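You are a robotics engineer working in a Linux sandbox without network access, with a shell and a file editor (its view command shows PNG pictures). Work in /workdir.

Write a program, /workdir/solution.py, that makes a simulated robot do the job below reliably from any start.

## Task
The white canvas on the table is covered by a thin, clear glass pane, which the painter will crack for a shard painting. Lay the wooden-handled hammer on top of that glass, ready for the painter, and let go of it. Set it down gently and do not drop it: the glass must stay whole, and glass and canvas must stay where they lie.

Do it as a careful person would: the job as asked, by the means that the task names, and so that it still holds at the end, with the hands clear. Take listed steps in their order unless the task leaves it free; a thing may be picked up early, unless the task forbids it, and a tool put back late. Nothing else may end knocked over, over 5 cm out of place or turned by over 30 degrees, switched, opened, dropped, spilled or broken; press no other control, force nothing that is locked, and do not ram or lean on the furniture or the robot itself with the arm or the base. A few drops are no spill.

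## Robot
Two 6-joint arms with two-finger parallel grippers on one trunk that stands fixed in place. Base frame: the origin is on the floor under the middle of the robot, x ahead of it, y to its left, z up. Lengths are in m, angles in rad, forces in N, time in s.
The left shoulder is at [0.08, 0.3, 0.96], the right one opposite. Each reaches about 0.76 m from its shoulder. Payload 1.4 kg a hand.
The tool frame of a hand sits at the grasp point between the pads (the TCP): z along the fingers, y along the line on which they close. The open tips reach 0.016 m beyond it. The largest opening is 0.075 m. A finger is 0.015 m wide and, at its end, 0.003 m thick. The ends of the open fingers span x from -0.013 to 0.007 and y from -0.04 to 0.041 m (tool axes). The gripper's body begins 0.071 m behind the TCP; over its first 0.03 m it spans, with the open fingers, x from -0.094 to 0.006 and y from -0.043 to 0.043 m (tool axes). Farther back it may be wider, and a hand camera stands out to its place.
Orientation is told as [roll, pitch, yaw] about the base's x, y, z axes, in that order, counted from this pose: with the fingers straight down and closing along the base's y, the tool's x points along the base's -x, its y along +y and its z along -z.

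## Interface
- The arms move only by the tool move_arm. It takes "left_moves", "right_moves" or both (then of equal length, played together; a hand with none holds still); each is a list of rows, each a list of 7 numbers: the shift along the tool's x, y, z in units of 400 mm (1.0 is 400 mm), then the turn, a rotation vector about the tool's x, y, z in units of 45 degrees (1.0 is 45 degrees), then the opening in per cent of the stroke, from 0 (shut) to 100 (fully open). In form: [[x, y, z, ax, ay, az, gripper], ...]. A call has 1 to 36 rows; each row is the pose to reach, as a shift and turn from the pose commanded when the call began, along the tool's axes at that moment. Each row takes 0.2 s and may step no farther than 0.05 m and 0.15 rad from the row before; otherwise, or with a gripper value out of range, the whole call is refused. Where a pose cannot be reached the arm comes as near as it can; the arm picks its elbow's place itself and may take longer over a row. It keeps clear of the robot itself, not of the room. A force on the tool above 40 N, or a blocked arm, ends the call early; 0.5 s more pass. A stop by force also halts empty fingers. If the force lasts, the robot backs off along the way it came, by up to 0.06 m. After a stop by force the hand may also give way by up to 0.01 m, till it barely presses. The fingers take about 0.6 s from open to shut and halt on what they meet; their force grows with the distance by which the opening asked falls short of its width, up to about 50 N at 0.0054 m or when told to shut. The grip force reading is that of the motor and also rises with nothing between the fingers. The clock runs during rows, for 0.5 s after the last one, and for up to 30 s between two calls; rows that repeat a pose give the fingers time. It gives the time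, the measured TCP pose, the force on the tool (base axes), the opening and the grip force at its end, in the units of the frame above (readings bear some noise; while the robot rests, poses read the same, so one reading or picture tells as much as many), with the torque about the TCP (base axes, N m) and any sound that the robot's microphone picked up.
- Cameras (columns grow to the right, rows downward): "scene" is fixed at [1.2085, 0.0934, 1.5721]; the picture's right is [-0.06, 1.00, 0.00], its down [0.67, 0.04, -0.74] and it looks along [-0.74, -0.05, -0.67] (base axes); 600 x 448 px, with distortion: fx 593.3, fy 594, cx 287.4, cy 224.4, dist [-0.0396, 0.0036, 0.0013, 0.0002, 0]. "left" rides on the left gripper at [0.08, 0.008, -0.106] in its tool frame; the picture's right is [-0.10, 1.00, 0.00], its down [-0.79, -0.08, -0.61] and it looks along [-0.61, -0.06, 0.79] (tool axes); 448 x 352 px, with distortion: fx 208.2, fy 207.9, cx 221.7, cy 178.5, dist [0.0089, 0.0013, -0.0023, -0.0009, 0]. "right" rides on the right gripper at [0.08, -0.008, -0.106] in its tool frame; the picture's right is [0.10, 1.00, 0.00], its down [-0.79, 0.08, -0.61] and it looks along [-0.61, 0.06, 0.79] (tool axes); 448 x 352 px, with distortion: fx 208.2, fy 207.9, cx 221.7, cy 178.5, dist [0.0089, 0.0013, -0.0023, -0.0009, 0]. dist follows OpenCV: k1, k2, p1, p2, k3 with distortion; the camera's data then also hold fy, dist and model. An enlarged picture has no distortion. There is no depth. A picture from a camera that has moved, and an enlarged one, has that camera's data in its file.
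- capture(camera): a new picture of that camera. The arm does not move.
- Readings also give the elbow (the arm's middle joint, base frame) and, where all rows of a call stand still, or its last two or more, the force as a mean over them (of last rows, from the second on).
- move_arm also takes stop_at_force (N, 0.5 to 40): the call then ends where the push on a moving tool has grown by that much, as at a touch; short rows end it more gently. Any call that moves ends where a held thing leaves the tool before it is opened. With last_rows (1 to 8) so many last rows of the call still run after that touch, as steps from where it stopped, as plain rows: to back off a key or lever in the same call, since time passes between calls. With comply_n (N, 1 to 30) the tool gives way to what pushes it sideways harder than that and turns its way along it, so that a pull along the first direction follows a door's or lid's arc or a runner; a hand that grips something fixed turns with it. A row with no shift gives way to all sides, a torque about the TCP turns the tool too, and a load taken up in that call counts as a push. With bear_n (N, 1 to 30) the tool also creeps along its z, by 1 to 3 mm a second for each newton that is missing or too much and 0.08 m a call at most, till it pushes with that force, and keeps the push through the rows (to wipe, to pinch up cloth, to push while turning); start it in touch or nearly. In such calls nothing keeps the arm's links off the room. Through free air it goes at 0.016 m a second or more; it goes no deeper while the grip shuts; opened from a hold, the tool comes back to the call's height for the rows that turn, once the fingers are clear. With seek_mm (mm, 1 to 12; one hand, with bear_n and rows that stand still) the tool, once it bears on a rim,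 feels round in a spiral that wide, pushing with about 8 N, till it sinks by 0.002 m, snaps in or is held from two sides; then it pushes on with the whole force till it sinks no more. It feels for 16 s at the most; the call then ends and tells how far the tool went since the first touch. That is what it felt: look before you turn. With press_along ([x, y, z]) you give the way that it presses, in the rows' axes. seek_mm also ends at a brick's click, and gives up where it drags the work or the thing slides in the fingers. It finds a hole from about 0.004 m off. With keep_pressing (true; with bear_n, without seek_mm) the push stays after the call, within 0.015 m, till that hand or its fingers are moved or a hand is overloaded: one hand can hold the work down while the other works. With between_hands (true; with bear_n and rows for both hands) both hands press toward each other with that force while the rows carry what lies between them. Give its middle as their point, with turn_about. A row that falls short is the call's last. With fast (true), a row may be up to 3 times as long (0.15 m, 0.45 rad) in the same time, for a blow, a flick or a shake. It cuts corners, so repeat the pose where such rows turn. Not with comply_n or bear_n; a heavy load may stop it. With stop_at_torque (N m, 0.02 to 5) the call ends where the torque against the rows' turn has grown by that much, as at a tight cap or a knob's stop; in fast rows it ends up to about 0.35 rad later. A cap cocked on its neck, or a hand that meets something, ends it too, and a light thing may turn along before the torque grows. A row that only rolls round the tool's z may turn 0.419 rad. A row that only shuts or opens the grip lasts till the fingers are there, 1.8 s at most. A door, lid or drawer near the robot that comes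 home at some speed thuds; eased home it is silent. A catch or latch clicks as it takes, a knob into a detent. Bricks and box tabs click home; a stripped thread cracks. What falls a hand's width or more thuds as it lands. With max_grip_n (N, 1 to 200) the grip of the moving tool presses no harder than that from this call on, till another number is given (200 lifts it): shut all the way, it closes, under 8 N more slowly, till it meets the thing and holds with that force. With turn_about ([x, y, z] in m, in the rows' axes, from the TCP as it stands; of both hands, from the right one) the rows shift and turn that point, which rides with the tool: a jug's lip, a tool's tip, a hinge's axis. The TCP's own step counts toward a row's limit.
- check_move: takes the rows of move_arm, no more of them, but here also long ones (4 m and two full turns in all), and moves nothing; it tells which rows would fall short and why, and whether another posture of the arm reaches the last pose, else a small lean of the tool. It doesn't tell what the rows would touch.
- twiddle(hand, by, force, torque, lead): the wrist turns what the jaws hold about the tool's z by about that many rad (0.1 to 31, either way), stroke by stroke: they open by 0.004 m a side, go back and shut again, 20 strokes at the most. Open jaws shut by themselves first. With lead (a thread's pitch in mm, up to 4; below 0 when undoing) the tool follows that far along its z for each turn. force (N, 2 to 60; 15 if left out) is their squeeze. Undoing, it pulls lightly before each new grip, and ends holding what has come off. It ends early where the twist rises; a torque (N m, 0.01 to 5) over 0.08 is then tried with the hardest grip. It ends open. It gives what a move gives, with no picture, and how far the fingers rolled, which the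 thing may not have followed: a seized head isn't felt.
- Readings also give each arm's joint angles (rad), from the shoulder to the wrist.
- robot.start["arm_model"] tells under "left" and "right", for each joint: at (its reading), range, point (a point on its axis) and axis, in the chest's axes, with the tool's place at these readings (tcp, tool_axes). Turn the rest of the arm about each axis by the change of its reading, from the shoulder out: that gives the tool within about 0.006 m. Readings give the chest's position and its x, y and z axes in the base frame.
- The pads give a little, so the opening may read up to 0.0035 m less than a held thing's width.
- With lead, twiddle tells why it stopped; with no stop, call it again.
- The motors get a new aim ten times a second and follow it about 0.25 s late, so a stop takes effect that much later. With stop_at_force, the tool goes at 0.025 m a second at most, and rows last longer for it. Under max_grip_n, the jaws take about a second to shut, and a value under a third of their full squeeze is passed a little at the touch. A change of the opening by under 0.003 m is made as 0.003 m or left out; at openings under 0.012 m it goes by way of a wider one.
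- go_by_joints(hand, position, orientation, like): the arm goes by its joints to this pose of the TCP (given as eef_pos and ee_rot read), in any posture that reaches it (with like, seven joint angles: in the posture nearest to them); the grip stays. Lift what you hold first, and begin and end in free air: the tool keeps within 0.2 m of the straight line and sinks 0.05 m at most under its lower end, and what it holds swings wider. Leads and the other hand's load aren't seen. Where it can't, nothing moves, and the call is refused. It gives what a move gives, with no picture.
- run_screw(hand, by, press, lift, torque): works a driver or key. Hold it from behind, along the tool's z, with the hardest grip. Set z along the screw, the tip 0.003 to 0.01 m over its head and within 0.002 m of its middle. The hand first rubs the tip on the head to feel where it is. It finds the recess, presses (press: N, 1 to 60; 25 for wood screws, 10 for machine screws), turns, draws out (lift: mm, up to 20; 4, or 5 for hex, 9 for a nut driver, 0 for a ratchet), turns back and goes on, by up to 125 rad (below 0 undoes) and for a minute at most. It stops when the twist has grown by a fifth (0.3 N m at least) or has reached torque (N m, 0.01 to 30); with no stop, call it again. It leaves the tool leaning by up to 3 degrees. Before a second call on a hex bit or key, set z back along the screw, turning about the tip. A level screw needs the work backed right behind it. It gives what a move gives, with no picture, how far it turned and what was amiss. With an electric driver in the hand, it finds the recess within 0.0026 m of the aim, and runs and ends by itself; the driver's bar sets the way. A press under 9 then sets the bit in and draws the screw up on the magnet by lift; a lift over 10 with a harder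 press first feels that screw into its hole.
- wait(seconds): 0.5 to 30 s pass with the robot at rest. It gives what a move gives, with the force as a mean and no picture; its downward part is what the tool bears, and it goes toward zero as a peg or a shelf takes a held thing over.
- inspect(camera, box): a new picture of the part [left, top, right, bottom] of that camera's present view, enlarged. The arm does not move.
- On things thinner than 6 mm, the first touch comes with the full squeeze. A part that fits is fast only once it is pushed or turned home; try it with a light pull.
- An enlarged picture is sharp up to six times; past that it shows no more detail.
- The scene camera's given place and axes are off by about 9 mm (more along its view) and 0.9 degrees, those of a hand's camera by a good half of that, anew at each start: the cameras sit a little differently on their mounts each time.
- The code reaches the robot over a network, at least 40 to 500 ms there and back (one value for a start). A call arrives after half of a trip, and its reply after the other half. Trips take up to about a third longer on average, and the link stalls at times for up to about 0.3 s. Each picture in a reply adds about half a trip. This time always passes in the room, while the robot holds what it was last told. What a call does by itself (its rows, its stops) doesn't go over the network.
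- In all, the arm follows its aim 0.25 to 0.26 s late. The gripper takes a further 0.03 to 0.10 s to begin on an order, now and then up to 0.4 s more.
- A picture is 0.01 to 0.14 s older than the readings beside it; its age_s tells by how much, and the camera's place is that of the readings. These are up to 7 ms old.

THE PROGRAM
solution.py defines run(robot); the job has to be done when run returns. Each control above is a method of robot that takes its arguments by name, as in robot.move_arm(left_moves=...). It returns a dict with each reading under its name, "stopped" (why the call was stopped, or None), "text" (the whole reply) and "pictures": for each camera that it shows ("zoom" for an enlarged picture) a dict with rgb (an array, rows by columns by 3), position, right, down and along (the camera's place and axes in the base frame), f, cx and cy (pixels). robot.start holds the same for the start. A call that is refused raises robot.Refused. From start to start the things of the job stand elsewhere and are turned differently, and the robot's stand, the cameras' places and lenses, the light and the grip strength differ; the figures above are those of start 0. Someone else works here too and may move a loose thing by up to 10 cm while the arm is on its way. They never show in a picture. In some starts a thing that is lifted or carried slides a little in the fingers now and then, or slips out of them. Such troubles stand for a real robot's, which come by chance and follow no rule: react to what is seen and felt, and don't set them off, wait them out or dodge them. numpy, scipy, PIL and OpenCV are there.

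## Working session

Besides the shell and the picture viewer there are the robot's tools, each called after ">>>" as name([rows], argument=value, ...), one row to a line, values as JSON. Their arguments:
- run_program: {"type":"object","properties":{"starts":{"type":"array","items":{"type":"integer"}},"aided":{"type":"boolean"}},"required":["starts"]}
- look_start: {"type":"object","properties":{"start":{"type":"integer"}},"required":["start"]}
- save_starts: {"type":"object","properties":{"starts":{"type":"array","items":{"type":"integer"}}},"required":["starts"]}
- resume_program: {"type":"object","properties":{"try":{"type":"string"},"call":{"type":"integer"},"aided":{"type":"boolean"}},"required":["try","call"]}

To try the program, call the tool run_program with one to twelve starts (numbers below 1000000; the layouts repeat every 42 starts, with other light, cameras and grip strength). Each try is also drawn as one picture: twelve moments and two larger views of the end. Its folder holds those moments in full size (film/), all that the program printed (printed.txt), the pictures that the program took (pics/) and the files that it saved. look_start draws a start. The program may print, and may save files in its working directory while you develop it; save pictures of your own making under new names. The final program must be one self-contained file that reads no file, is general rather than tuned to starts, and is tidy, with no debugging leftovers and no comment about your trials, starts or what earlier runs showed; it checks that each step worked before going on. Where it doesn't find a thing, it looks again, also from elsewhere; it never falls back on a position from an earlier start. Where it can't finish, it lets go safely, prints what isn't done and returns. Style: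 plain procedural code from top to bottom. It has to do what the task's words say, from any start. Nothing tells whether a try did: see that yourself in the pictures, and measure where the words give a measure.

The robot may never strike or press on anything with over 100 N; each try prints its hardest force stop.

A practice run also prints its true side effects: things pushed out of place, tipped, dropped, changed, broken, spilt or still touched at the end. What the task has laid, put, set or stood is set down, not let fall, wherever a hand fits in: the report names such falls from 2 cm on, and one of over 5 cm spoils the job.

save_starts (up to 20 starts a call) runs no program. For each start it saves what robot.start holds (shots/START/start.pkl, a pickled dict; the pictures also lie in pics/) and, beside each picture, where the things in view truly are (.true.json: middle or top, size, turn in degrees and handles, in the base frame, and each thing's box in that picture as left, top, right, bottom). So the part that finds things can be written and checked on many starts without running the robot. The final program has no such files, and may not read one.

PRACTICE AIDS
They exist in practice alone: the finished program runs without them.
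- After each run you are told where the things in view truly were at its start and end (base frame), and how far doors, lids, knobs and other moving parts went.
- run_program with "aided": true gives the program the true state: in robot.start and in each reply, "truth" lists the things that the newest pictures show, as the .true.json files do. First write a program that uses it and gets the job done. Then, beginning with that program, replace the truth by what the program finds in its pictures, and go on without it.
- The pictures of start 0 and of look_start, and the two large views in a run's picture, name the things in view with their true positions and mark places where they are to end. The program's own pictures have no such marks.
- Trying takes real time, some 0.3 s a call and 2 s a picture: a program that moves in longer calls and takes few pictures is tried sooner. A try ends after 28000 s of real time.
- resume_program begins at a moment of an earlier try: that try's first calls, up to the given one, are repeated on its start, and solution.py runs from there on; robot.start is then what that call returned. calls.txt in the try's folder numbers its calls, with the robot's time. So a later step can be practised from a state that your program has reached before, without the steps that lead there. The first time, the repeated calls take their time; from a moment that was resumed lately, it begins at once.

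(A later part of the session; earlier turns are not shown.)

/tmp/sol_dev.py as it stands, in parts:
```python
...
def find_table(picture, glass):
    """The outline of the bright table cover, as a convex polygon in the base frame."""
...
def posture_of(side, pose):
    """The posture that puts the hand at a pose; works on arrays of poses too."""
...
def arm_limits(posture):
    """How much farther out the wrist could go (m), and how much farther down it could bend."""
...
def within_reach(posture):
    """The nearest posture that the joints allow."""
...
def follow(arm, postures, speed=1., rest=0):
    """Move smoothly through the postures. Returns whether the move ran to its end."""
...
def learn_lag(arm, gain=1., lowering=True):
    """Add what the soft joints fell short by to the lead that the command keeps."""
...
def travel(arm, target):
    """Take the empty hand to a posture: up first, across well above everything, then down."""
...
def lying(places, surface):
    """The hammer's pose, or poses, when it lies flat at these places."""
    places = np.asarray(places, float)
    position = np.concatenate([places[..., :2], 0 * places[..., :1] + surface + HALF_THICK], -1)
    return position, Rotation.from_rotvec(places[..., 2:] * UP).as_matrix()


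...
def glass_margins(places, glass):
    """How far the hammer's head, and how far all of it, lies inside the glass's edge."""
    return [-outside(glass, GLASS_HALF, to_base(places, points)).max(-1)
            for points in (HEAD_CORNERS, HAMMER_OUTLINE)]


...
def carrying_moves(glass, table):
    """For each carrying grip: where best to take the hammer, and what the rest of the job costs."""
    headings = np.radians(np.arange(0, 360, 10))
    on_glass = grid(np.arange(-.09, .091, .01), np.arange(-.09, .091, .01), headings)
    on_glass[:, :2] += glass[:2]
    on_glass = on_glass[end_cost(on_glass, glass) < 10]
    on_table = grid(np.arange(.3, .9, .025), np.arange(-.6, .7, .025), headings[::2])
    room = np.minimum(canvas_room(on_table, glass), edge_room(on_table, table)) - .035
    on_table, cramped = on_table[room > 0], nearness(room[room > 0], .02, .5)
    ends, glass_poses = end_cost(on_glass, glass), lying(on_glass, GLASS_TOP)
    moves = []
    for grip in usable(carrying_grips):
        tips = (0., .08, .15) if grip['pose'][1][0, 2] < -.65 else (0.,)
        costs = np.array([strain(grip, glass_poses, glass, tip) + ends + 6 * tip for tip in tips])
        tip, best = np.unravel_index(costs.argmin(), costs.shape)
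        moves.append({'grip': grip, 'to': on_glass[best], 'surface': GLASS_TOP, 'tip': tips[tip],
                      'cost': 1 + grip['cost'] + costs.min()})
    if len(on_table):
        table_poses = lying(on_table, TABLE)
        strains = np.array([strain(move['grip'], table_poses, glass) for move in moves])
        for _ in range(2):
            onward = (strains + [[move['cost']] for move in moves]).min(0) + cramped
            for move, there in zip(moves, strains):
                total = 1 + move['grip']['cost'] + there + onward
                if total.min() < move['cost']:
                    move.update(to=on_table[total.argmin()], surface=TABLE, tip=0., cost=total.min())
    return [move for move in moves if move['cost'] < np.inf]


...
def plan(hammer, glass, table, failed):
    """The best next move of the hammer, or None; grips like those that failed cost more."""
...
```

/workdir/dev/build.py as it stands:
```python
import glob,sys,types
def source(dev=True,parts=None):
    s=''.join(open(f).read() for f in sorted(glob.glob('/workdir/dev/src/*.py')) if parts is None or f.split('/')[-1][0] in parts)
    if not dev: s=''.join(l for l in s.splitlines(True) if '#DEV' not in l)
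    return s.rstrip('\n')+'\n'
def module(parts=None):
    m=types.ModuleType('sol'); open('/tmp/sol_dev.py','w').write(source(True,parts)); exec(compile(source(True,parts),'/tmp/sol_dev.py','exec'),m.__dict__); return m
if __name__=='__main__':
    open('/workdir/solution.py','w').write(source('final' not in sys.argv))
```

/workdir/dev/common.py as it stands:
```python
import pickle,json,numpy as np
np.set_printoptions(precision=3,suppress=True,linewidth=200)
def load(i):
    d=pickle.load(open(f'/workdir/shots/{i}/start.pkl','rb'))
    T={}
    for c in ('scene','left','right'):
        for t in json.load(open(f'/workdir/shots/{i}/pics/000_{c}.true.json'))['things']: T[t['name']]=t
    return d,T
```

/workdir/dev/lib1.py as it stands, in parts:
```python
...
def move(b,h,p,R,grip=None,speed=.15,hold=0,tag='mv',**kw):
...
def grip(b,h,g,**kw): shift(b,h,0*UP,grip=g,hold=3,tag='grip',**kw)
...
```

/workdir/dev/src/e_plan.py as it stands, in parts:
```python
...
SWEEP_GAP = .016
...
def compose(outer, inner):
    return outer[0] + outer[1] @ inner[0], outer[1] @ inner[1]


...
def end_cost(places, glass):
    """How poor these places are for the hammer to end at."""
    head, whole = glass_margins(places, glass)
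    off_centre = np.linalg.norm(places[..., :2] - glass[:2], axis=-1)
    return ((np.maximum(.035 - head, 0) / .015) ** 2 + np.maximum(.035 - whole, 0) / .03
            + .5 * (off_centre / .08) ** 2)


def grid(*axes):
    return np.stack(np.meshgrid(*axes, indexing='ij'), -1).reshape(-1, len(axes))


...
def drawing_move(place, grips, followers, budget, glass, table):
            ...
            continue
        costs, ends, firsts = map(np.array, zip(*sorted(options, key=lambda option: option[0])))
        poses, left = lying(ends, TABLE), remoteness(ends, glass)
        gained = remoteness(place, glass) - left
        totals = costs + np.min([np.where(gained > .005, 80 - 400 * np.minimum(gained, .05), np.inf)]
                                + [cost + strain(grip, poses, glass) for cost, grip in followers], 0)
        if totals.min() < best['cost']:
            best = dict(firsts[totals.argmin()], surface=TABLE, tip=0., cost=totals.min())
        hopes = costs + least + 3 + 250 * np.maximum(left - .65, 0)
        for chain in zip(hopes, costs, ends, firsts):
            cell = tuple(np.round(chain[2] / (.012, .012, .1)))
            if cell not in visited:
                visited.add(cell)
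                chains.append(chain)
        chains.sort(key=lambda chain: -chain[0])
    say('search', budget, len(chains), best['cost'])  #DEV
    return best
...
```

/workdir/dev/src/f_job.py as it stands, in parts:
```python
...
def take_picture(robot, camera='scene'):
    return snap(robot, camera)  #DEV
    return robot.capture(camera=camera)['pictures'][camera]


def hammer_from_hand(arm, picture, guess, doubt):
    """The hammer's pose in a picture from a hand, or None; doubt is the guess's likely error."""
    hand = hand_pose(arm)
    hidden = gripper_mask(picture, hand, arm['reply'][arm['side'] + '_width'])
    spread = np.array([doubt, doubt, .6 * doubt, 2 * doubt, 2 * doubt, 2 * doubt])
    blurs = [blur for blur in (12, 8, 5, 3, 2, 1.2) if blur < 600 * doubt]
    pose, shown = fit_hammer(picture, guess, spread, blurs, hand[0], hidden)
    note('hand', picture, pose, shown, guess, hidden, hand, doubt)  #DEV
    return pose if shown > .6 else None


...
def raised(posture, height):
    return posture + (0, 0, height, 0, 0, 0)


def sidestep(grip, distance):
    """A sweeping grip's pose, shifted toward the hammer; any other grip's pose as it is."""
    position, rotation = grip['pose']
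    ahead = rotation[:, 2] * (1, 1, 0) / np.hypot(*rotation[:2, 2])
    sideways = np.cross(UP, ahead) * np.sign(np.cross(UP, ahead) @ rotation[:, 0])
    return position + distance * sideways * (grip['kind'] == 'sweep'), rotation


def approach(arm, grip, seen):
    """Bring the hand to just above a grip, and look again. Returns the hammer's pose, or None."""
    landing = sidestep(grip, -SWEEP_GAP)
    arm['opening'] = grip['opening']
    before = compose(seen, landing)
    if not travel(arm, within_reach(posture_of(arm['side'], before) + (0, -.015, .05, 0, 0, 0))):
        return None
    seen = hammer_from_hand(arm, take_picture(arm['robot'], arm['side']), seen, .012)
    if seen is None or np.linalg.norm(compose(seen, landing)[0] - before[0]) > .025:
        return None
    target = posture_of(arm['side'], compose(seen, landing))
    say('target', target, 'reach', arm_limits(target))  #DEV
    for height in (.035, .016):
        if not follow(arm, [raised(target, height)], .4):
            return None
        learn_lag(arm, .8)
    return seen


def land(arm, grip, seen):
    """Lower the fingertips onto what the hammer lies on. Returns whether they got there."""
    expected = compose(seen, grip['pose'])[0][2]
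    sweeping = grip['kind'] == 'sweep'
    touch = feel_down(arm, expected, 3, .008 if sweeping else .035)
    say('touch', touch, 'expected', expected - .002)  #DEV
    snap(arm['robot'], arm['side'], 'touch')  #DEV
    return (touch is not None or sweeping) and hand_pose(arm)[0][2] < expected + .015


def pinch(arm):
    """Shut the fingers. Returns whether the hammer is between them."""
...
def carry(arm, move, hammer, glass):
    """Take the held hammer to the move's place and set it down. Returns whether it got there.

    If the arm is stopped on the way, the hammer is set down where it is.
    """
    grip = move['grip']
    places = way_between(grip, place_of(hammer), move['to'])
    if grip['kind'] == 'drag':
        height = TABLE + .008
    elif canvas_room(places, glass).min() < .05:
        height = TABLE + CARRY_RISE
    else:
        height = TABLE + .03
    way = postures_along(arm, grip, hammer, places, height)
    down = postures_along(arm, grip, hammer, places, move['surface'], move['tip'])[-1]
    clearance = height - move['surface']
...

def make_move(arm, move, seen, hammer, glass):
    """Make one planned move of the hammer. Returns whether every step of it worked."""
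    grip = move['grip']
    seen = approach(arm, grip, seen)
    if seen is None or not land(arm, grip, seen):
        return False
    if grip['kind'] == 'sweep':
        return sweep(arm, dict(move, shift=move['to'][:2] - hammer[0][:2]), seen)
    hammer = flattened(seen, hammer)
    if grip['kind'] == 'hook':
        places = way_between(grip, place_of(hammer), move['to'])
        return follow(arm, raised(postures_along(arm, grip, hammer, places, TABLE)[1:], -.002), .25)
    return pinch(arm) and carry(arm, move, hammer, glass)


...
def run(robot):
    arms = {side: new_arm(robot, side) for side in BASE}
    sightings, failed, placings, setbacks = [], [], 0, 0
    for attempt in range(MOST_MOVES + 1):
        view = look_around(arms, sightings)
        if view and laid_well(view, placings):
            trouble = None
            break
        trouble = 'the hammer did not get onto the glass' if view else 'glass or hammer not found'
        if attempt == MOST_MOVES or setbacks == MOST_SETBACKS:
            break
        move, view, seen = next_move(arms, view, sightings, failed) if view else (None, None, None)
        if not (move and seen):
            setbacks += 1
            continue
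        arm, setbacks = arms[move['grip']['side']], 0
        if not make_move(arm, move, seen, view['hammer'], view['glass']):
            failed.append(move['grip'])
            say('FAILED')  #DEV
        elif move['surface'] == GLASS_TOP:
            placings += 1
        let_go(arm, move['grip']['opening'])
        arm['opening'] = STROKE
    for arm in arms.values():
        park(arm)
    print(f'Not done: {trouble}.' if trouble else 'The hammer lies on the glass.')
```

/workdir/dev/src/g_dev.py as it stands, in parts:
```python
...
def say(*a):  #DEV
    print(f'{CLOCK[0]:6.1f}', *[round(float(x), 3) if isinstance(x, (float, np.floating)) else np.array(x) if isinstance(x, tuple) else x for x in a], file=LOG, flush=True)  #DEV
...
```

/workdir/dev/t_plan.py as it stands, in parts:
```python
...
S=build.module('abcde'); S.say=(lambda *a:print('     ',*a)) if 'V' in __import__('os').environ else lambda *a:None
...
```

```bash
cd /workdir && python3 - <<'EOF'
p='dev/src/f_job.py'; s=open(p).read()
old=s[s.index('def approach('):s.index('def land(')]
new='''def approach(arm, grip, seen, looks):
    """Bring the hand to just above a grip.  Returns the hammer's pose as seen from there, or None.

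    The hand looks first; within so many looks it must find the hammer where it expected it.
    """
    side, arm['opening'] = arm['side'], grip['opening']
    for _ in range(looks):
        hover = compose(seen, sidestep(grip, .01))
        if not travel(arm, within_reach(posture_of(side, hover) + (0, -.018, .05, 0, 0, 0))):
            return None
        seen = hammer_from_hand(arm, take_picture(arm['robot'], side), seen, .012)
        if seen is None:
            return None
        if np.linalg.norm(compose(seen, sidestep(grip, .01))[0] - hover[0]) < .025:
            break
    else:
        return None
    target = posture_of(side, compose(seen, sidestep(grip, -SWEEP_GAP)))
    say('target', target, 'reach', arm_limits(target))  #DEV
    for height in (.035, .016):
        if not follow(arm, [raised(target, height)], .4):
            return None
        learn_lag(arm, .8)
    return seen


'''
s=s.replace(old,new)
s=s.replace("return pose if shown > .6 else None","return pose if shown > .45 + 5 * doubt else None")
s=s.replace("def make_move(arm, move, seen, hammer, glass):","def make_move(arm, move, seen, view, looks):")
s=s.replace("""    grip = move['grip']
    seen = approach(arm, grip, seen)
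""","""    grip, hammer = move['grip'], view['hammer']
    seen = approach(arm, grip, seen, looks)
""")
s=s.replace("return pinch(arm) and carry(arm, move, hammer, glass)","return pinch(arm) and carry(arm, move, hammer, view['glass'])")
s=s.replace("make_move(arm, move, seen, view['hammer'], view['glass'])","make_move(arm, move, seen, view, 2 if failed else 1)")
open(p,'w').write(s)
p='dev/src/e_plan.py'; s=open(p).read()
s=s.replace("250 * np.maximum(left - .65, 0)","400 * np.maximum(left - .655, 0)").replace("else 40","else 60")
open(p,'w').write(s)
EOF
export OMP_NUM_THREADS=1; python3 dev/t_case.py 12:0 20:0 21:0 28:0 30:0 36:0 39:0 16:0 | cut -c1-120
```

```text
== 12:0
   l:carry(0.085,0.000 b180 t32 sl0)->T(0.65,0.15,-160) c6.6 rem 0.379
   r:carry(0.115,0.000 b180 t47 sl0)->G(0.80,-0.19,-180) c5.2 rem 0.460
== 20:0
   l:carry(0.085,0.000 b0 t32 sl0)->T(0.48,0.13,-80) c8.8 rem 0.432
   r:carry(0.115,0.000 b180 t50 sl0)->G(0.88,-0.21,-180) tip0.15 c7.7 rem 0.417
== 21:0
   r:carry(0.115,0.000 b180 t50 sl0)->G(0.88,-0.29,-180) tip0.15 c8.2 rem 0.460
== 28:0
   r:carry(0.115,0.000 b180 t47 sl0)->G(0.74,-0.12,-130) c4.2 rem 0.340
== 30:0
   r:carry(0.115,0.000 b180 t47 sl0)->G(0.80,-0.19,-180) c5.6 rem 0.393
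== 36:0
   l:carry(0.085,0.000 b180 t38 sl0)->T(0.65,0.13,-160) c7.2 rem 0.418
   r:carry(0.115,0.000 b180 t47 sl0)->G(0.85,-0.25,-180) tip0.08 c5.9 rem 0.470
== 39:0
   r:carry(0.115,0.000 b180 t47 sl0)->G(0.85,-0.29,-180) tip0.08 c5.9 rem 0.385
== 16:0
   r:drag(-0.060,0.000 b0 t38 sl0)->T(0.57,-0.26,-22) c4.8 rem 0.583
   r:carry(0.070,0.000 b0 t38 sl0)->G(0.42,0.11,70) c3.2 rem 0.455
```

View /workdir/pics/show.png

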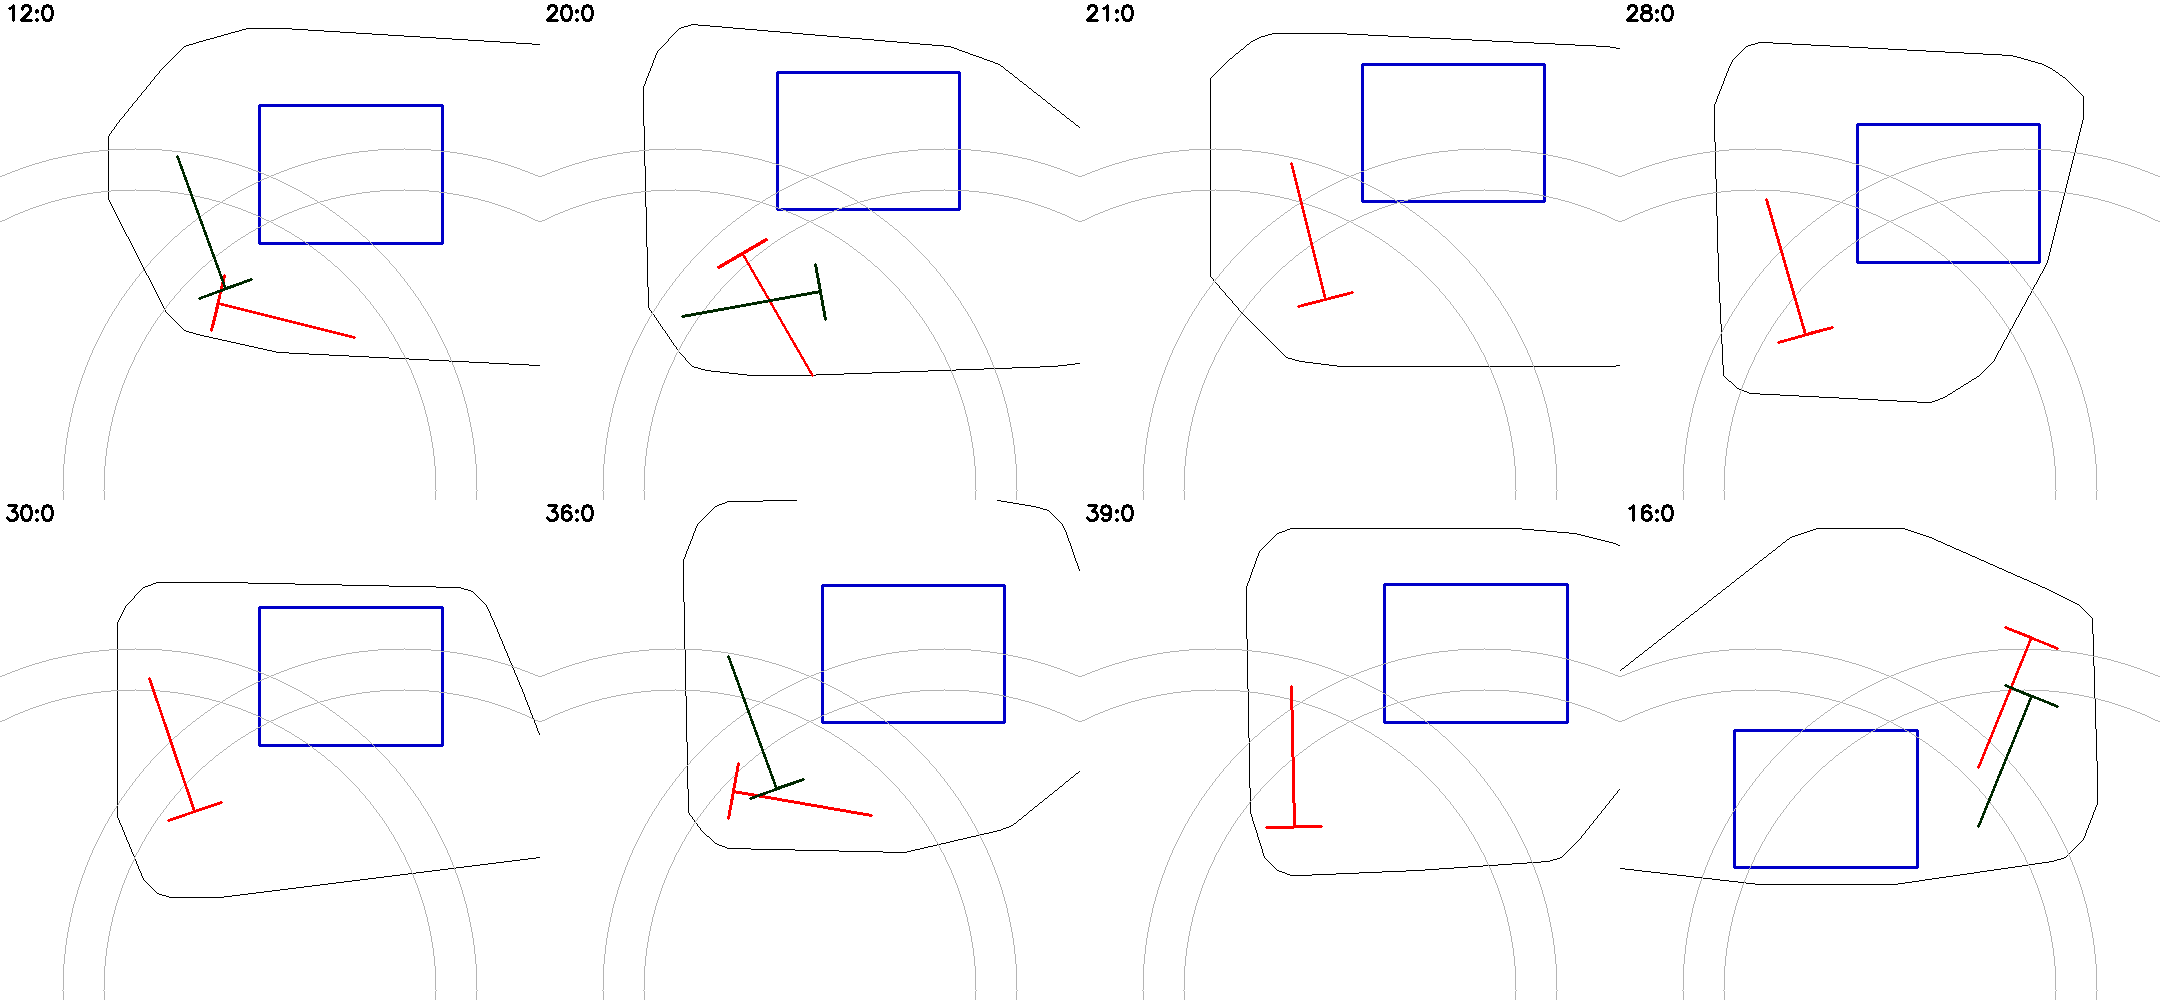

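```bash
cd /workdir && cat > /tmp/tw.py <<'EOF'
import sys; sys.path.insert(0,'/workdir/dev')
from t_plan import *
w=float(sys.argv[1]); ec=S.end_cost; S.end_cost=lambda p,g:w*ec(p,g); cm=S.carrying_moves
src=open('/tmp/sol_dev.py').read()
out={}
for i in range(42):
    d,T=load(i); p=d['pictures']['scene']; G=T['glass pane']; H=T['tack hammer']
    off=np.array([.01,0,0]); g=np.r_[G['centre'][:2],np.radians(G['yaw'])]; h=np.r_[H['centre'][:2],np.radians(H['yaw']-90)]+off
    table=S.find_table(p,g)+off[:2]; g=g+off; C=cm(g,table); S.carrying_moves=lambda a,b:C; o=[]
    for k in range(10):
        m=S.plan(S.lying(h,S.TABLE),g,table,[])
        if m is None: break
        o.append(m['grip']['kind'][0]); h=m.get('end',m['to'])
        if m['surface']>.87: break
    out[i]=f"{''.join(o):6s} {'NONE' if m is None else ''}h{1000*S.glass_margins(h,g)[0]:.0f} w{1000*S.glass_margins(h,g)[1]:.0f} off{1000*np.linalg.norm(h[:2]-g[:2]):.0f}"
pickle.dump(out,open(f'/tmp/tw{w}.pkl','wb'))
EOF
sed -i 's/on_glass = on_glass\[end_cost(on_glass, glass) < 10\]/on_glass = on_glass[end_cost(on_glass, glass) < 18]/' dev/src/e_plan.py
export OMP_NUM_THREADS=1; time (python3 /tmp/tw.py 1 & (sleep 2; python3 /tmp/tw.py 1.8); wait); python3 -c "
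import pickle
a,b=[pickle.load(open(f'/tmp/tw{w}.pkl','rb')) for w in (1.0,1.8)]
for i in a: print(i,a[i],'|' ,b[i] if b[i]!=a[i] else '=')" | column -c 160
```

```text
real	2m8.322s
user	4m0.274s
sys	0m3.822s
bash: column: command not found
Exception ignored on flushing sys.stdout:
BrokenPipeError: [Errno 32] Broken pipe
```

```bash
cd /workdir && python3 -c "
import pickle
a,b=[pickle.load(open(f'/tmp/tw{w}.pkl','rb')) for w in (1.0,1.8)]
L=[f'{i:2d} {a[i]} | {b[i] if b[i]!=a[i] else chr(61)}'.ljust(62) for i in a]
for i in range(21): print(L[i],L[i+21])"
```

```text
 0 dc     h35 w34 off22 | =                                    21 c      h16 w-43 off42 | c      h16 w-43 off36              
 1 c      h36 w36 off0 | =                                     22 sdc    h36 w36 off10 | =                                   
 2 sssssdcc h35 w34 off22 | =                                  23 hsdcc  h36 w36 off0 | =                                    
 3 c      h36 w36 off0 | =                                     24 dc     h36 w36 off0 | =                                    
 4 dc     h36 w36 off0 | =                                     25 dc     h37 w36 off10 | =                                   
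 5 dc     h35 w34 off22 | =                                    26 dc     h36 w34 off22 | =                                   
 6 dc     h36 w34 off22 | dc     h36 w36 off10                 27 dc     h34 w34 off0 | dc     h36 w36 off0                  
 7 sdc    h36 w36 off0 | =                                     28 c      h30 w3 off32 | =                                    
 8 shc    h36 w36 off0 | =                                     29 hc     h36 w36 off0 | =                                    
 9 hdc    h36 w36 off0 | =                                     30 c      h26 w-53 off40 | =                                  
10 dc     h36 w34 off22 | dc     h37 w36 off0                  31 dcc    h36 w36 off0 | =                                    
11 hcc    h36 w34 off22 | =                                    32 dc     h36 w36 off0 | =                                    
12 cc     h26 w-53 off45 | cc     h26 w-53 off41               33 dcc    h32 w25 off81 | dcc    h34 w34 off70                
13 hc     h36 w36 off0 | =                                     34 sdc    h36 w34 off22 | sdc    h36 w36 off10                
14 cc     h36 w36 off22 | =                                    35 c      h36 w36 off0 | =                                    
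15 c      h36 w36 off20 | c      h36 w36 off10                 36 cc     h26 w-53 off41 | =                                  
16 dc     h59 w8 off76 | dcc    h36 w34 off22                  37 dcc    h35 w34 off22 | =                                   
17 c      h36 w36 off0 | =                                     38 dc     h36 w34 off22 | =                                   
18 dcc    h36 w36 off0 | =                                     39 c      h26 w-53 off40 | =                                  
19 dc     h36 w36 off0 | =                                     40 ssdc   h36 w34 off22 | =                                   
20 cc     h26 w-53 off81 | cc     h26 w-53 off72               41 dc     h36 w36 off0 | =                                    
```

```bash
cd /workdir && python3 - <<'EOF'
p='dev/src/e_plan.py'; s=open(p).read()
old=s[s.index("    return ((np.maximum(.035 - head, 0) / .015) ** 2"):s.index("def grid(")]
s=s.replace(old,"""    return ((np.maximum(.035 - head, 0) / .011) ** 2 + np.maximum(.035 - whole, 0) / .017
            + (off_centre / .085) ** 2)


""")
open(p,'w').write(s)
EOF
python3 dev/build.py
```

```text
(no output)
```

>>> run_program(starts=[44,49,58,62,63,86], aided=true)

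```text
start 44: the program ran to its end; ended at 689 s after 393 calls; force stops 0; side effects: none; picture: runs/028_start44/film.png
truly, at the start (base frame, m): tack hammer middle [0.9, -0.065, 0.87], turned -65.0 degrees; glass pane middle [0.538, 0.28, 0.881], turned 90.0 degrees; white canvas middle [0.538, 0.28, 0.87], turned 90.0 degrees
truly, at the end (base frame, m): tack hammer middle [0.895, -0.073, 0.87], turned -48.0 degrees; glass pane middle [0.538, 0.28, 0.881], turned 90.0 degrees
Not done: the hammer did not get onto the glass.

start 49: the program ran to its end; ended at 392 s after 271 calls; force stops 0; side effects: none; picture: runs/028_start49/film.png
truly, at the start (base frame, m): tack hammer middle [0.902, -0.153, 0.87], turned -46.0 degrees; glass pane middle [0.47, 0.003, 0.881], turned 90.0 degrees; white canvas middle [0.47, 0.003, 0.87], turned 90.0 degrees
truly, at the end (base frame, m): tack hammer middle [0.512, -0.009, 0.892], turned 0.0 degrees; glass pane middle [0.47, 0.003, 0.881], turned 90.0 degrees
The hammer lies on the glass.

start 58: the program ran to its end; ended at 260 s after 148 calls; force stops 0; side effects: none; picture: runs/028_start58/film.png
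truly, at the start (base frame, m): tack hammer middle [0.688, -0.258, 0.87], turned 68.0 degrees; glass pane middle [0.47, 0.142, 0.881], turned 90.0 degrees; white canvas middle [0.47, 0.142, 0.87], turned 90.0 degrees
truly, at the end (base frame, m): tack hammer middle [0.528, 0.164, 0.892], turned -28.0 degrees; glass pane middle [0.47, 0.142, 0.881], turned 90.0 degrees
The hammer lies on the glass.

start 62: the program ran to its end; ended at 181 s after 109 calls; force stops 0; side effects: none; picture: runs/028_start62/film.png
truly, at the start (base frame, m): tack hammer middle [0.439, 0.075, 0.87], turned 120.0 degrees; glass pane middle [0.82, -0.13, 0.881], turned -90.0 degrees
truly, at the end (base frame, m): tack hammer middle [0.866, -0.176, 0.892], turned -91.0 degrees; glass pane middle [0.82, -0.13, 0.881], turned -90.0 degrees
The hammer lies on the glass.

start 63: the program ran to its end; ended at 84 s after 58 calls; force stops 0; side effects: none; picture: runs/028_start63/film.png
truly, at the start (base frame, m): tack hammer middle [0.615, 0.091, 0.87], turned -76.0 degrees; glass pane middle [0.838, -0.23, 0.881], turned -90.0 degrees; white canvas middle [0.838, -0.23, 0.87], turned -90.0 degrees
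truly, at the end (base frame, m): tack hammer middle [0.861, -0.246, 0.892], turned -90.0 degrees; glass pane middle [0.838, -0.23, 0.881], turned -90.0 degrees
The hammer lies on the glass.

start 86: the program ran to its end; ended at 2370 s after 819 calls; force stops 0; side effects: none; picture: runs/028_start86/film.png
truly, at the start (base frame, m): tack hammer middle [0.9, -0.065, 0.87], turned -65.0 degrees; glass pane middle [0.538, 0.28, 0.881], turned 90.0 degrees; white canvas middle [0.538, 0.28, 0.87], turned 90.0 degrees
truly, at the end (base frame, m): tack hammer middle [0.798, -0.041, 0.87], turned -146.0 degrees; glass pane middle [0.539, 0.284, 0.881], turned 91.0 degrees
Not done: the hammer did not get onto the glass.
```

```bash
cd /workdir && ls && wc -l dev/src/*.py && python3 dev/sum.py 028 | cut -c1-220 | head -90
```

```text
dev
pics
runs
shots
solution.py
start0
   54 dev/src/a_head.py
  121 dev/src/b_vision.py
  111 dev/src/c_fit.py
  216 dev/src/d_arm.py
  314 dev/src/e_plan.py
  384 dev/src/f_job.py
   29 dev/src/g_dev.py
 1229 total
== 44 (L2)
 31.9 r:sweep(0.134,-0.055 b150 t75 sl-71)->T(0.86,-0.12,-155) c18.9 | t-2 @(0.900,-0.065,-155) @(0.899,-0.072,-152) @(0.895,-0.076,-149)
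 95.0 r:sweep(0.141,-0.057 b138 t75 sl-71)->T(0.86,-0.11,-148) c18.1 | t+0 @(0.893,-0.082,-146) @(0.889,-0.085,-144)
 159.4 r:sweep(0.144,0.068 b156 t75 sl71)->T(0.87,-0.07,-144) c13.5 | [hand#21 0.66] tNone
 230.9 r:sweep(0.140,-0.055 b144 t69 sl-61)->T(0.87,-0.11,-146) c20.9 | tNone @(0.893,-0.069,-146) @(0.894,-0.073,-144) @(0.893,-0.078,-142)
 293.9 r:sweep(0.145,0.069 b150 t75 sl71)->T(0.88,-0.06,-143) c23.1 | [hand#39 0.64] tNone @(0.893,-0.077,-142)
 366.3 r:sweep(0.141,-0.057 b138 t75 sl-71)->T(0.86,-0.11,-145) c19.9 | t+0 @(0.896,-0.059,-146) @(0.894,-0.066,-142)
 437.6 r:sweep(0.141,-0.057 b132 t75 sl-71)->T(0.87,-0.11,-143) c20.0 | t-1 @(0.896,-0.070,-140) @(0.896,-0.070,-140) @(0.895,-0.070,-140)
 505.6 r:sweep(0.141,-0.054 b138 t69 sl-61)->T(0.88,-0.10,-141) c23.5 | t-4 @(0.897,-0.073,-139) @(0.895,-0.073,-138)
 572.5 None |
 608.3 None |
 642.2 None |
 674.1 None |
== 49 (L7)
 29.1 r:sweep(0.140,-0.055 b144 t69 sl-61)->T(0.90,-0.25,-140) c23.7 | FAILED
 71.6 r:sweep(0.141,-0.054 b138 t69 sl-61)->T(0.87,-0.27,-139) c21.5 | t+3 @(0.902,-0.153,-136) @(0.859,-0.175,-118)
 141.6 r:sweep(0.145,-0.046 b102 t69 sl-61)->T(0.84,-0.23,-117) c11.8 | t+3 @(0.859,-0.176,-118) @(0.799,-0.210,-104)
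 211.6 r:drag(0.151,-0.052 b90 t50 sl0)->T(0.77,-0.21,-105) c7.3 | t-2 @(0.797,-0.210,-104) w0.018 down+1
 272.3 r:drag(0.151,-0.052 b90 t38 sl-0)->T(0.71,-0.23,-140) c4.5 | t-2 @(0.750,-0.206,-104) w0.018 down-5
 333.2 r:carry(0.100,0.000 b180 t43 sl0)->G(0.51,0.01,-90) c1.5 | t+0 @(0.700,-0.211,-137) w0.022 down-6 tilt1 margins 0.023 0.023
== 58 (L16)
 28.8 r:drag(-0.060,0.000 b0 t38 sl0)->T(0.53,-0.26,-22) c5.2 | t+0 @(0.688,-0.258,-22) w0.023 down-2
 95.5 r:carry(0.085,0.000 b0 t32 sl0)->T(0.50,-0.32,100) c3.7 | t+4 @(0.520,-0.254,-22) w0.023 down-4 tilt1
 181.9 r:carry(0.070,0.000 b180 t32 sl0)->G(0.51,0.15,-120) c1.9 | t+0 w0.022 down+7 tilt2 margins 0.052 0.005
== 62 (L20)
 26.6 l:carry(0.085,0.000 b0 t24 sl0)->T(0.45,0.15,-80) c11.3 | t-1 @(0.439,0.075,30) w0.022 down+2 tilt1
 109.5 r:carry(0.115,0.000 b180 t50 sl0)->G(0.87,-0.18,-180) tip0.15 c9.9 | t-2 w0.022 down-5 tilt7 margins 0.033 -0.06
== 63 (L21)
 25.4 r:carry(0.115,0.000 b180 t50 sl0)->G(0.88,-0.25,-180) tip0.15 c11.0 | t+4 @(0.615,0.091,-166) w0.022 down-5 tilt8 margins 0.009 -0.036
== 86 (L2)
 48.5 r:sweep(0.132,-0.059 b168 t75 sl-71)->T(0.91,-0.09,-155) c82.0 | t+10 @(0.900,-0.065,-155) @(0.901,-0.067,-154) @(0.902,-0.071,-152)
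 144.7 r:sweep(0.151,0.065 b156 t75 sl71)->T(0.89,-0.03,-152) c84.9 | t+6
 242.3 r:sweep(0.140,-0.059 b156 t75 sl-71)->T(0.91,-0.09,-152) c81.3 | t+10 @(0.901,-0.073,-151) @(0.901,-0.077,-150)
 334.6 r:sweep(0.151,0.066 b150 t75 sl71)->T(0.89,-0.03,-150) c90.4 | tNone @(0.898,-0.069,-152)
 440.5 r:sweep(0.150,0.062 b180 t75 sl71)->T(0.86,0.03,-162) c76.1 | t+7 @(0.903,-0.030,-162) @(0.882,-0.003,-176)
 539.1 r:sweep(0.134,0.060 b-162 t75 sl71)->T(0.86,0.04,-176) c80.0 | t+8 @(0.864,0.006,-185)
 627.6 r:sweep(0.135,0.059 b-150 t75 sl71)->T(0.86,0.04,176) c80.1 | t+8 @(0.859,0.008,-188)
 707.7 r:sweep(0.129,0.055 b-150 t75 sl71)->T(0.85,0.04,174) c79.9 | t+8 @(0.845,0.012,-194)
 788.6 None |
 832.1 None |
 872.4 r:sweep(0.124,0.046 b-144 t69 sl61)->T(0.83,0.02,164) c80.6 | t+4 @(0.845,0.013,-194) @(0.829,-0.006,-207)
 990.2 r:sweep(0.161,-0.007 b-90 t75 sl-71)->T(0.86,-0.06,148) c26.2 | t+26 @(0.825,-0.012,-210) FAILED
 1097.8 r:sweep(0.162,0.041 b-78 t75 sl-71)->T(0.86,-0.06,148) c31.4 | [hand#98 0.44] FAILED
 1198.8 r:sweep(0.161,-0.007 b-90 t75 sl-71)->T(0.86,-0.06,148) c20.2 | t+26 FAILED
 1313.8 r:sweep(0.159,0.041 b-84 t75 sl-71)->T(0.87,-0.07,148) c34.7 | [hand#109 0.468] FAILED
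 1412.9 r:sweep(0.159,0.039 b-78 t69 sl-61)->T(0.86,-0.06,148) c28.0 | [hand#114 0.426] FAILED
 1500.2 r:sweep(0.162,0.041 b-78 t75 sl-71)->T(0.86,-0.06,148) c28.3 | [hand#119 0.44] FAILED
 1597.1 r:sweep(0.156,0.053 b-78 t69 sl-61)->T(0.86,-0.06,148) c29.4 | [hand#124 0.5] FAILED
 1696.9 r:sweep(0.158,0.046 b-78 t69 sl-61)->T(0.85,-0.05,148) c35.4 | [hand#129 0.458] FAILED
 1802.2 r:sweep(0.157,0.039 b-84 t69 sl-61)->T(0.86,-0.06,148) c32.7 | [hand#134 0.5] FAILED
 1900.7 None |
 1963.9 r:sweep(0.159,0.048 b-84 t75 sl-71)->T(0.87,-0.07,148) c33.1 | [hand#142 0.508] FAILED
 2048.5 r:sweep(0.162,0.041 b-78 t75 sl-71)->T(0.86,-0.06,148) c38.7 | [hand#147 0.472] FAILED
 2141.8 r:sweep(0.156,0.046 b-84 t69 sl-61)->T(0.87,-0.07,148) c35.4 | [hand#152 0.5] FAILED
 2236.0 l:sweep(0.124,0.050 b-144 t75 sl71)->T(0.82,0.03,150) c80.2 | t+8 @(0.824,-0.012,-210) @(0.798,-0.041,-236)
 2350.8 None |
```

```bash
cd /workdir && cat dev/src/a_head.py dev/src/b_vision.py
```

```text
"""Lay the hammer on the glass pane that covers the canvas.

The program looks, plans one move of the hammer, makes it and looks again, until it
sees the hammer lying on the glass.  A hammer out of reach is first drawn nearer, and
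one that no single grip can take to the glass is set down on the table in between.

A place is (x, y, heading) in the base frame; the hammer's heading runs from its butt
to its head.  A pose is (position, rotation matrix).
"""
import cv2
import numpy as np
from scipy.ndimage import map_coordinates
from scipy.spatial.transform import Rotation

UP = np.array([0., 0., 1.])

# The table and the things on it (m).
TABLE = .86
GLASS_TOP = TABLE + .022
GLASS_HALF = np.array([.1975, .1475])
CANVAS_HALF = GLASS_HALF + .005

# The hammer in its own axes: x from the butt to the head, z up, origin in the middle.
HALF_THICK = .0105
BUTT, HEAD, BALANCE, HEAD_HALF = -.161, .151, .085, .062
YELLOW = (.055, .090)
HANDLE_CUTS = [(-.161, .0146, .0105), (-.11, .0146, .0103), (.03, .0108, .0086),
               (.141, .0106, .0080)]  # x, half width, half height
HEAD_CUTS = [(.062, .141, .157, .0095), (0., .141, .161, .0105), (-.018, .143, .160, .0100),
             (-.062, .146, .155, .0062)]  # y, inner x, outer x, half height


def turn(axes, angles):
    return Rotation.from_euler(axes, angles).as_matrix()


def wrap(angle):
    return (angle + np.pi) % (2 * np.pi) - np.pi


def to_base(places, points):
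    """Points given in the axes of one or many places, in the base frame."""
    places, points = np.asarray(places, float)[..., None, :], np.asarray(points, float)
    c, s = np.cos(places[..., 2]), np.sin(places[..., 2])
    return np.stack([places[..., 0] + c * points[..., 0] - s * points[..., 1],
                     places[..., 1] + s * points[..., 0] + c * points[..., 1]], -1)


def outside(rectangle, half, points):
    """How far points lie outside a rectangle; below zero inside it."""
    local = (points[..., :2] - rectangle[:2]) @ turn('z', rectangle[2])[:2, :2]
    return (np.abs(local) - half).max(-1)


# ---------------------------------------------------------------- seeing

MAP_CORNER, MAP_SIZE = np.array([.15, -.85]), np.array([1.1, 1.7])


def project(picture, points):
    """Pixels of points in the base frame; far off the picture for those behind it."""
    offset = points - picture['position']
    depth = np.maximum(offset @ picture['along'], 1e-3)
    x, y = offset @ picture['right'] / depth, offset @ picture['down'] / depth
    k1, k2, p1, p2 = picture.get('dist', np.zeros(5))[:4]
    r2 = np.minimum(x * x + y * y, 3.)
    gain = 1 + k1 * r2 + k2 * r2 * r2
    tilt_x = np.where(r2 < 3., 2 * p1 * x * y + p2 * (r2 + 2 * x * x), 0.)
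    tilt_y = np.where(r2 < 3., 2 * p2 * x * y + p1 * (r2 + 2 * y * y), 0.)
    return np.stack([picture['cx'] + picture['f'] * (x * gain + tilt_x),
                     picture['cy'] + picture.get('fy', picture['f']) * (y * gain + tilt_y)], -1)


def map_points(step):
    axes = [corner + np.arange(0, size, step) for corner, size in zip(MAP_CORNER, MAP_SIZE)]
    return np.stack(np.meshgrid(*axes, indexing='ij'), -1)


def balanced(picture):
    """The picture's colours as shares of those of the white table cover."""
    rgb = picture['rgb'].astype(np.float32) + 4
    grey = rgb.min(-1)
    return rgb / np.median(rgb[grey >= .75 * np.percentile(grey, 97)], 0)


def top_view(picture, height, step):
    """The picture laid flat at that height; rows run along x and columns along y."""
    flat = map_points(step)
    pixels = project(picture, np.dstack([flat, np.full(flat.shape[:2], height)]))
    pixels = pixels.astype(np.float32)
    return cv2.remap(balanced(picture), pixels[..., 0], pixels[..., 1], cv2.INTER_LINEAR,
                     borderValue=(.02, .02, .02))


def colour_cues(colours):
    """How orange, how dark and how yellow each pixel is."""
    red, green, blue = np.moveaxis(np.log(colours + .04), -1, 0)
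    return np.stack([red - blue, -red, green - blue - (red - green)])


def find_glass(picture):
    """The glass's place, by the dark outline round its bright top, or None."""
    step = .0025
    grey = top_view(picture, GLASS_TOP, step).mean(-1)
    side = int(np.hypot(*grey.shape))
    best_score, best = .48, None
    global PEAKS; PEAKS = []  #DEV
    for angle in np.radians(np.arange(0, 90, 1.5)):
        axes = turn('z', angle)[:2, :2]
        shift = np.array(grey.shape) / 2 - axes @ [side / 2, side / 2]
        view = cv2.warpAffine(grey, np.c_[axes[::-1, ::-1], shift[::-1]], (side, side),
                              flags=cv2.INTER_LINEAR | cv2.WARP_INVERSE_MAP)
        rims = {}
        for axis in (0, 1):
            smooth = cv2.blur(view, (11, 1) if axis == 0 else (1, 11))
            for sign in (-1, 1):
                inner = np.minimum(np.roll(smooth, 2 * sign, axis), np.roll(smooth, 4 * sign, axis))
                rims[axis, sign] = np.clip((inner - smooth) / .06, 0, 1) * (inner > .5)
        marked = np.maximum(np.maximum.reduce(list(rims.values())), view < .5)
        for quarter, half in enumerate((GLASS_HALF, GLASS_HALF[::-1])):
            rows, columns = np.round(half / step).astype(int)
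            sides = []
            for (axis, sign), rim in rims.items():
                line = cv2.blur(rim, (2 * columns, 1) if axis == 0 else (1, 2 * rows))
                line = .1 * line + .9 * cv2.dilate(line, np.ones((7, 1) if axis == 0 else (1, 7)))
                sides.append(np.roll(line, -sign * (rows, columns)[axis], axis))
            score = (.7 * np.mean(sides, 0) + .3 * np.min(sides, 0)
                     - .6 * cv2.blur(marked, (2 * columns - 16, 2 * rows - 16)))
            peak = np.unravel_index(score.argmax(), score.shape)
            PEAKS.append((score[peak], *(MAP_CORNER + step * (axes @ peak + shift)), np.degrees(angle) + quarter * 90))  #DEV
            if score[peak] > best_score:
                centre = MAP_CORNER + step * (axes @ peak + shift)
                best_score, best = score[peak], np.r_[centre, angle + quarter * np.pi / 2]
    global DEBUG; DEBUG = best_score  #DEV
    return best


def find_table(picture, glass):
    """The outline of the bright table cover, as a convex polygon in the base frame."""
    step = .01
    bright = (top_view(picture, TABLE, step).max(-1) > .5).astype(np.uint8)
    bright[outside(glass, CANVAS_HALF, map_points(step)) < 0] = 1
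    for operation, size in ((cv2.MORPH_CLOSE, 5), (cv2.MORPH_OPEN, 13)):
        disc = cv2.getStructuringElement(cv2.MORPH_ELLIPSE, (size, size))
        bright = cv2.morphologyEx(bright, operation, disc)
    labels = cv2.connectedComponents(bright)[1]
    cells = np.argwhere(labels == labels[tuple(((glass[:2] - MAP_CORNER) / step).astype(int))])
    return MAP_CORNER + step * cv2.convexHull(cells.astype(np.int32))[:, 0]


def spot_hammer(picture):
    """The place in a scene picture that looks most like the hammer."""
    step = .004
    orange, dark, yellow = colour_cues(top_view(picture, TABLE + .014, step))
    wood = np.clip((orange - .3) / .5, 0, 1) * (dark < 1.4)
    cues = wood, np.clip((dark - .3) / .6, 0, 1) * (1 - wood), np.clip((yellow - .25) / .4, 0, 1)
    cells = np.stack(np.meshgrid(*[np.arange(-50, 51) * step] * 2, indexing='ij'), -1)
    best_score, best = -np.inf, None
    for heading in np.radians(np.arange(0, 360, 4)):
        x, y = np.moveaxis(cells @ turn('z', heading)[:2, :2], -1, 0)
        shapes = ((np.abs(x + .01) < .15, np.abs(y), .011, 1.),
                  (np.abs(y) < HEAD_HALF, np.abs(x - HEAD), .009, .5),
                  (np.abs(y) < .01, np.abs(x - np.mean(YELLOW)), .018, .3))
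        score = 0
        for cue, (span, off, half, weight) in zip(cues, shapes):
            core, flank = span & (off < half), span & (np.abs(off - half - .02) < .008)
            kernel = weight * (core / core.sum() - flank / flank.sum())
            score = score + cv2.filter2D(cue, -1, kernel, borderType=cv2.BORDER_CONSTANT)
        peak = np.unravel_index(score.argmax(), score.shape)
        if score[peak] > best_score:
            best_score, best = score[peak], np.r_[MAP_CORNER + step * np.array(peak), heading]
    global DEBUG; DEBUG = best_score  #DEV
    return best
```

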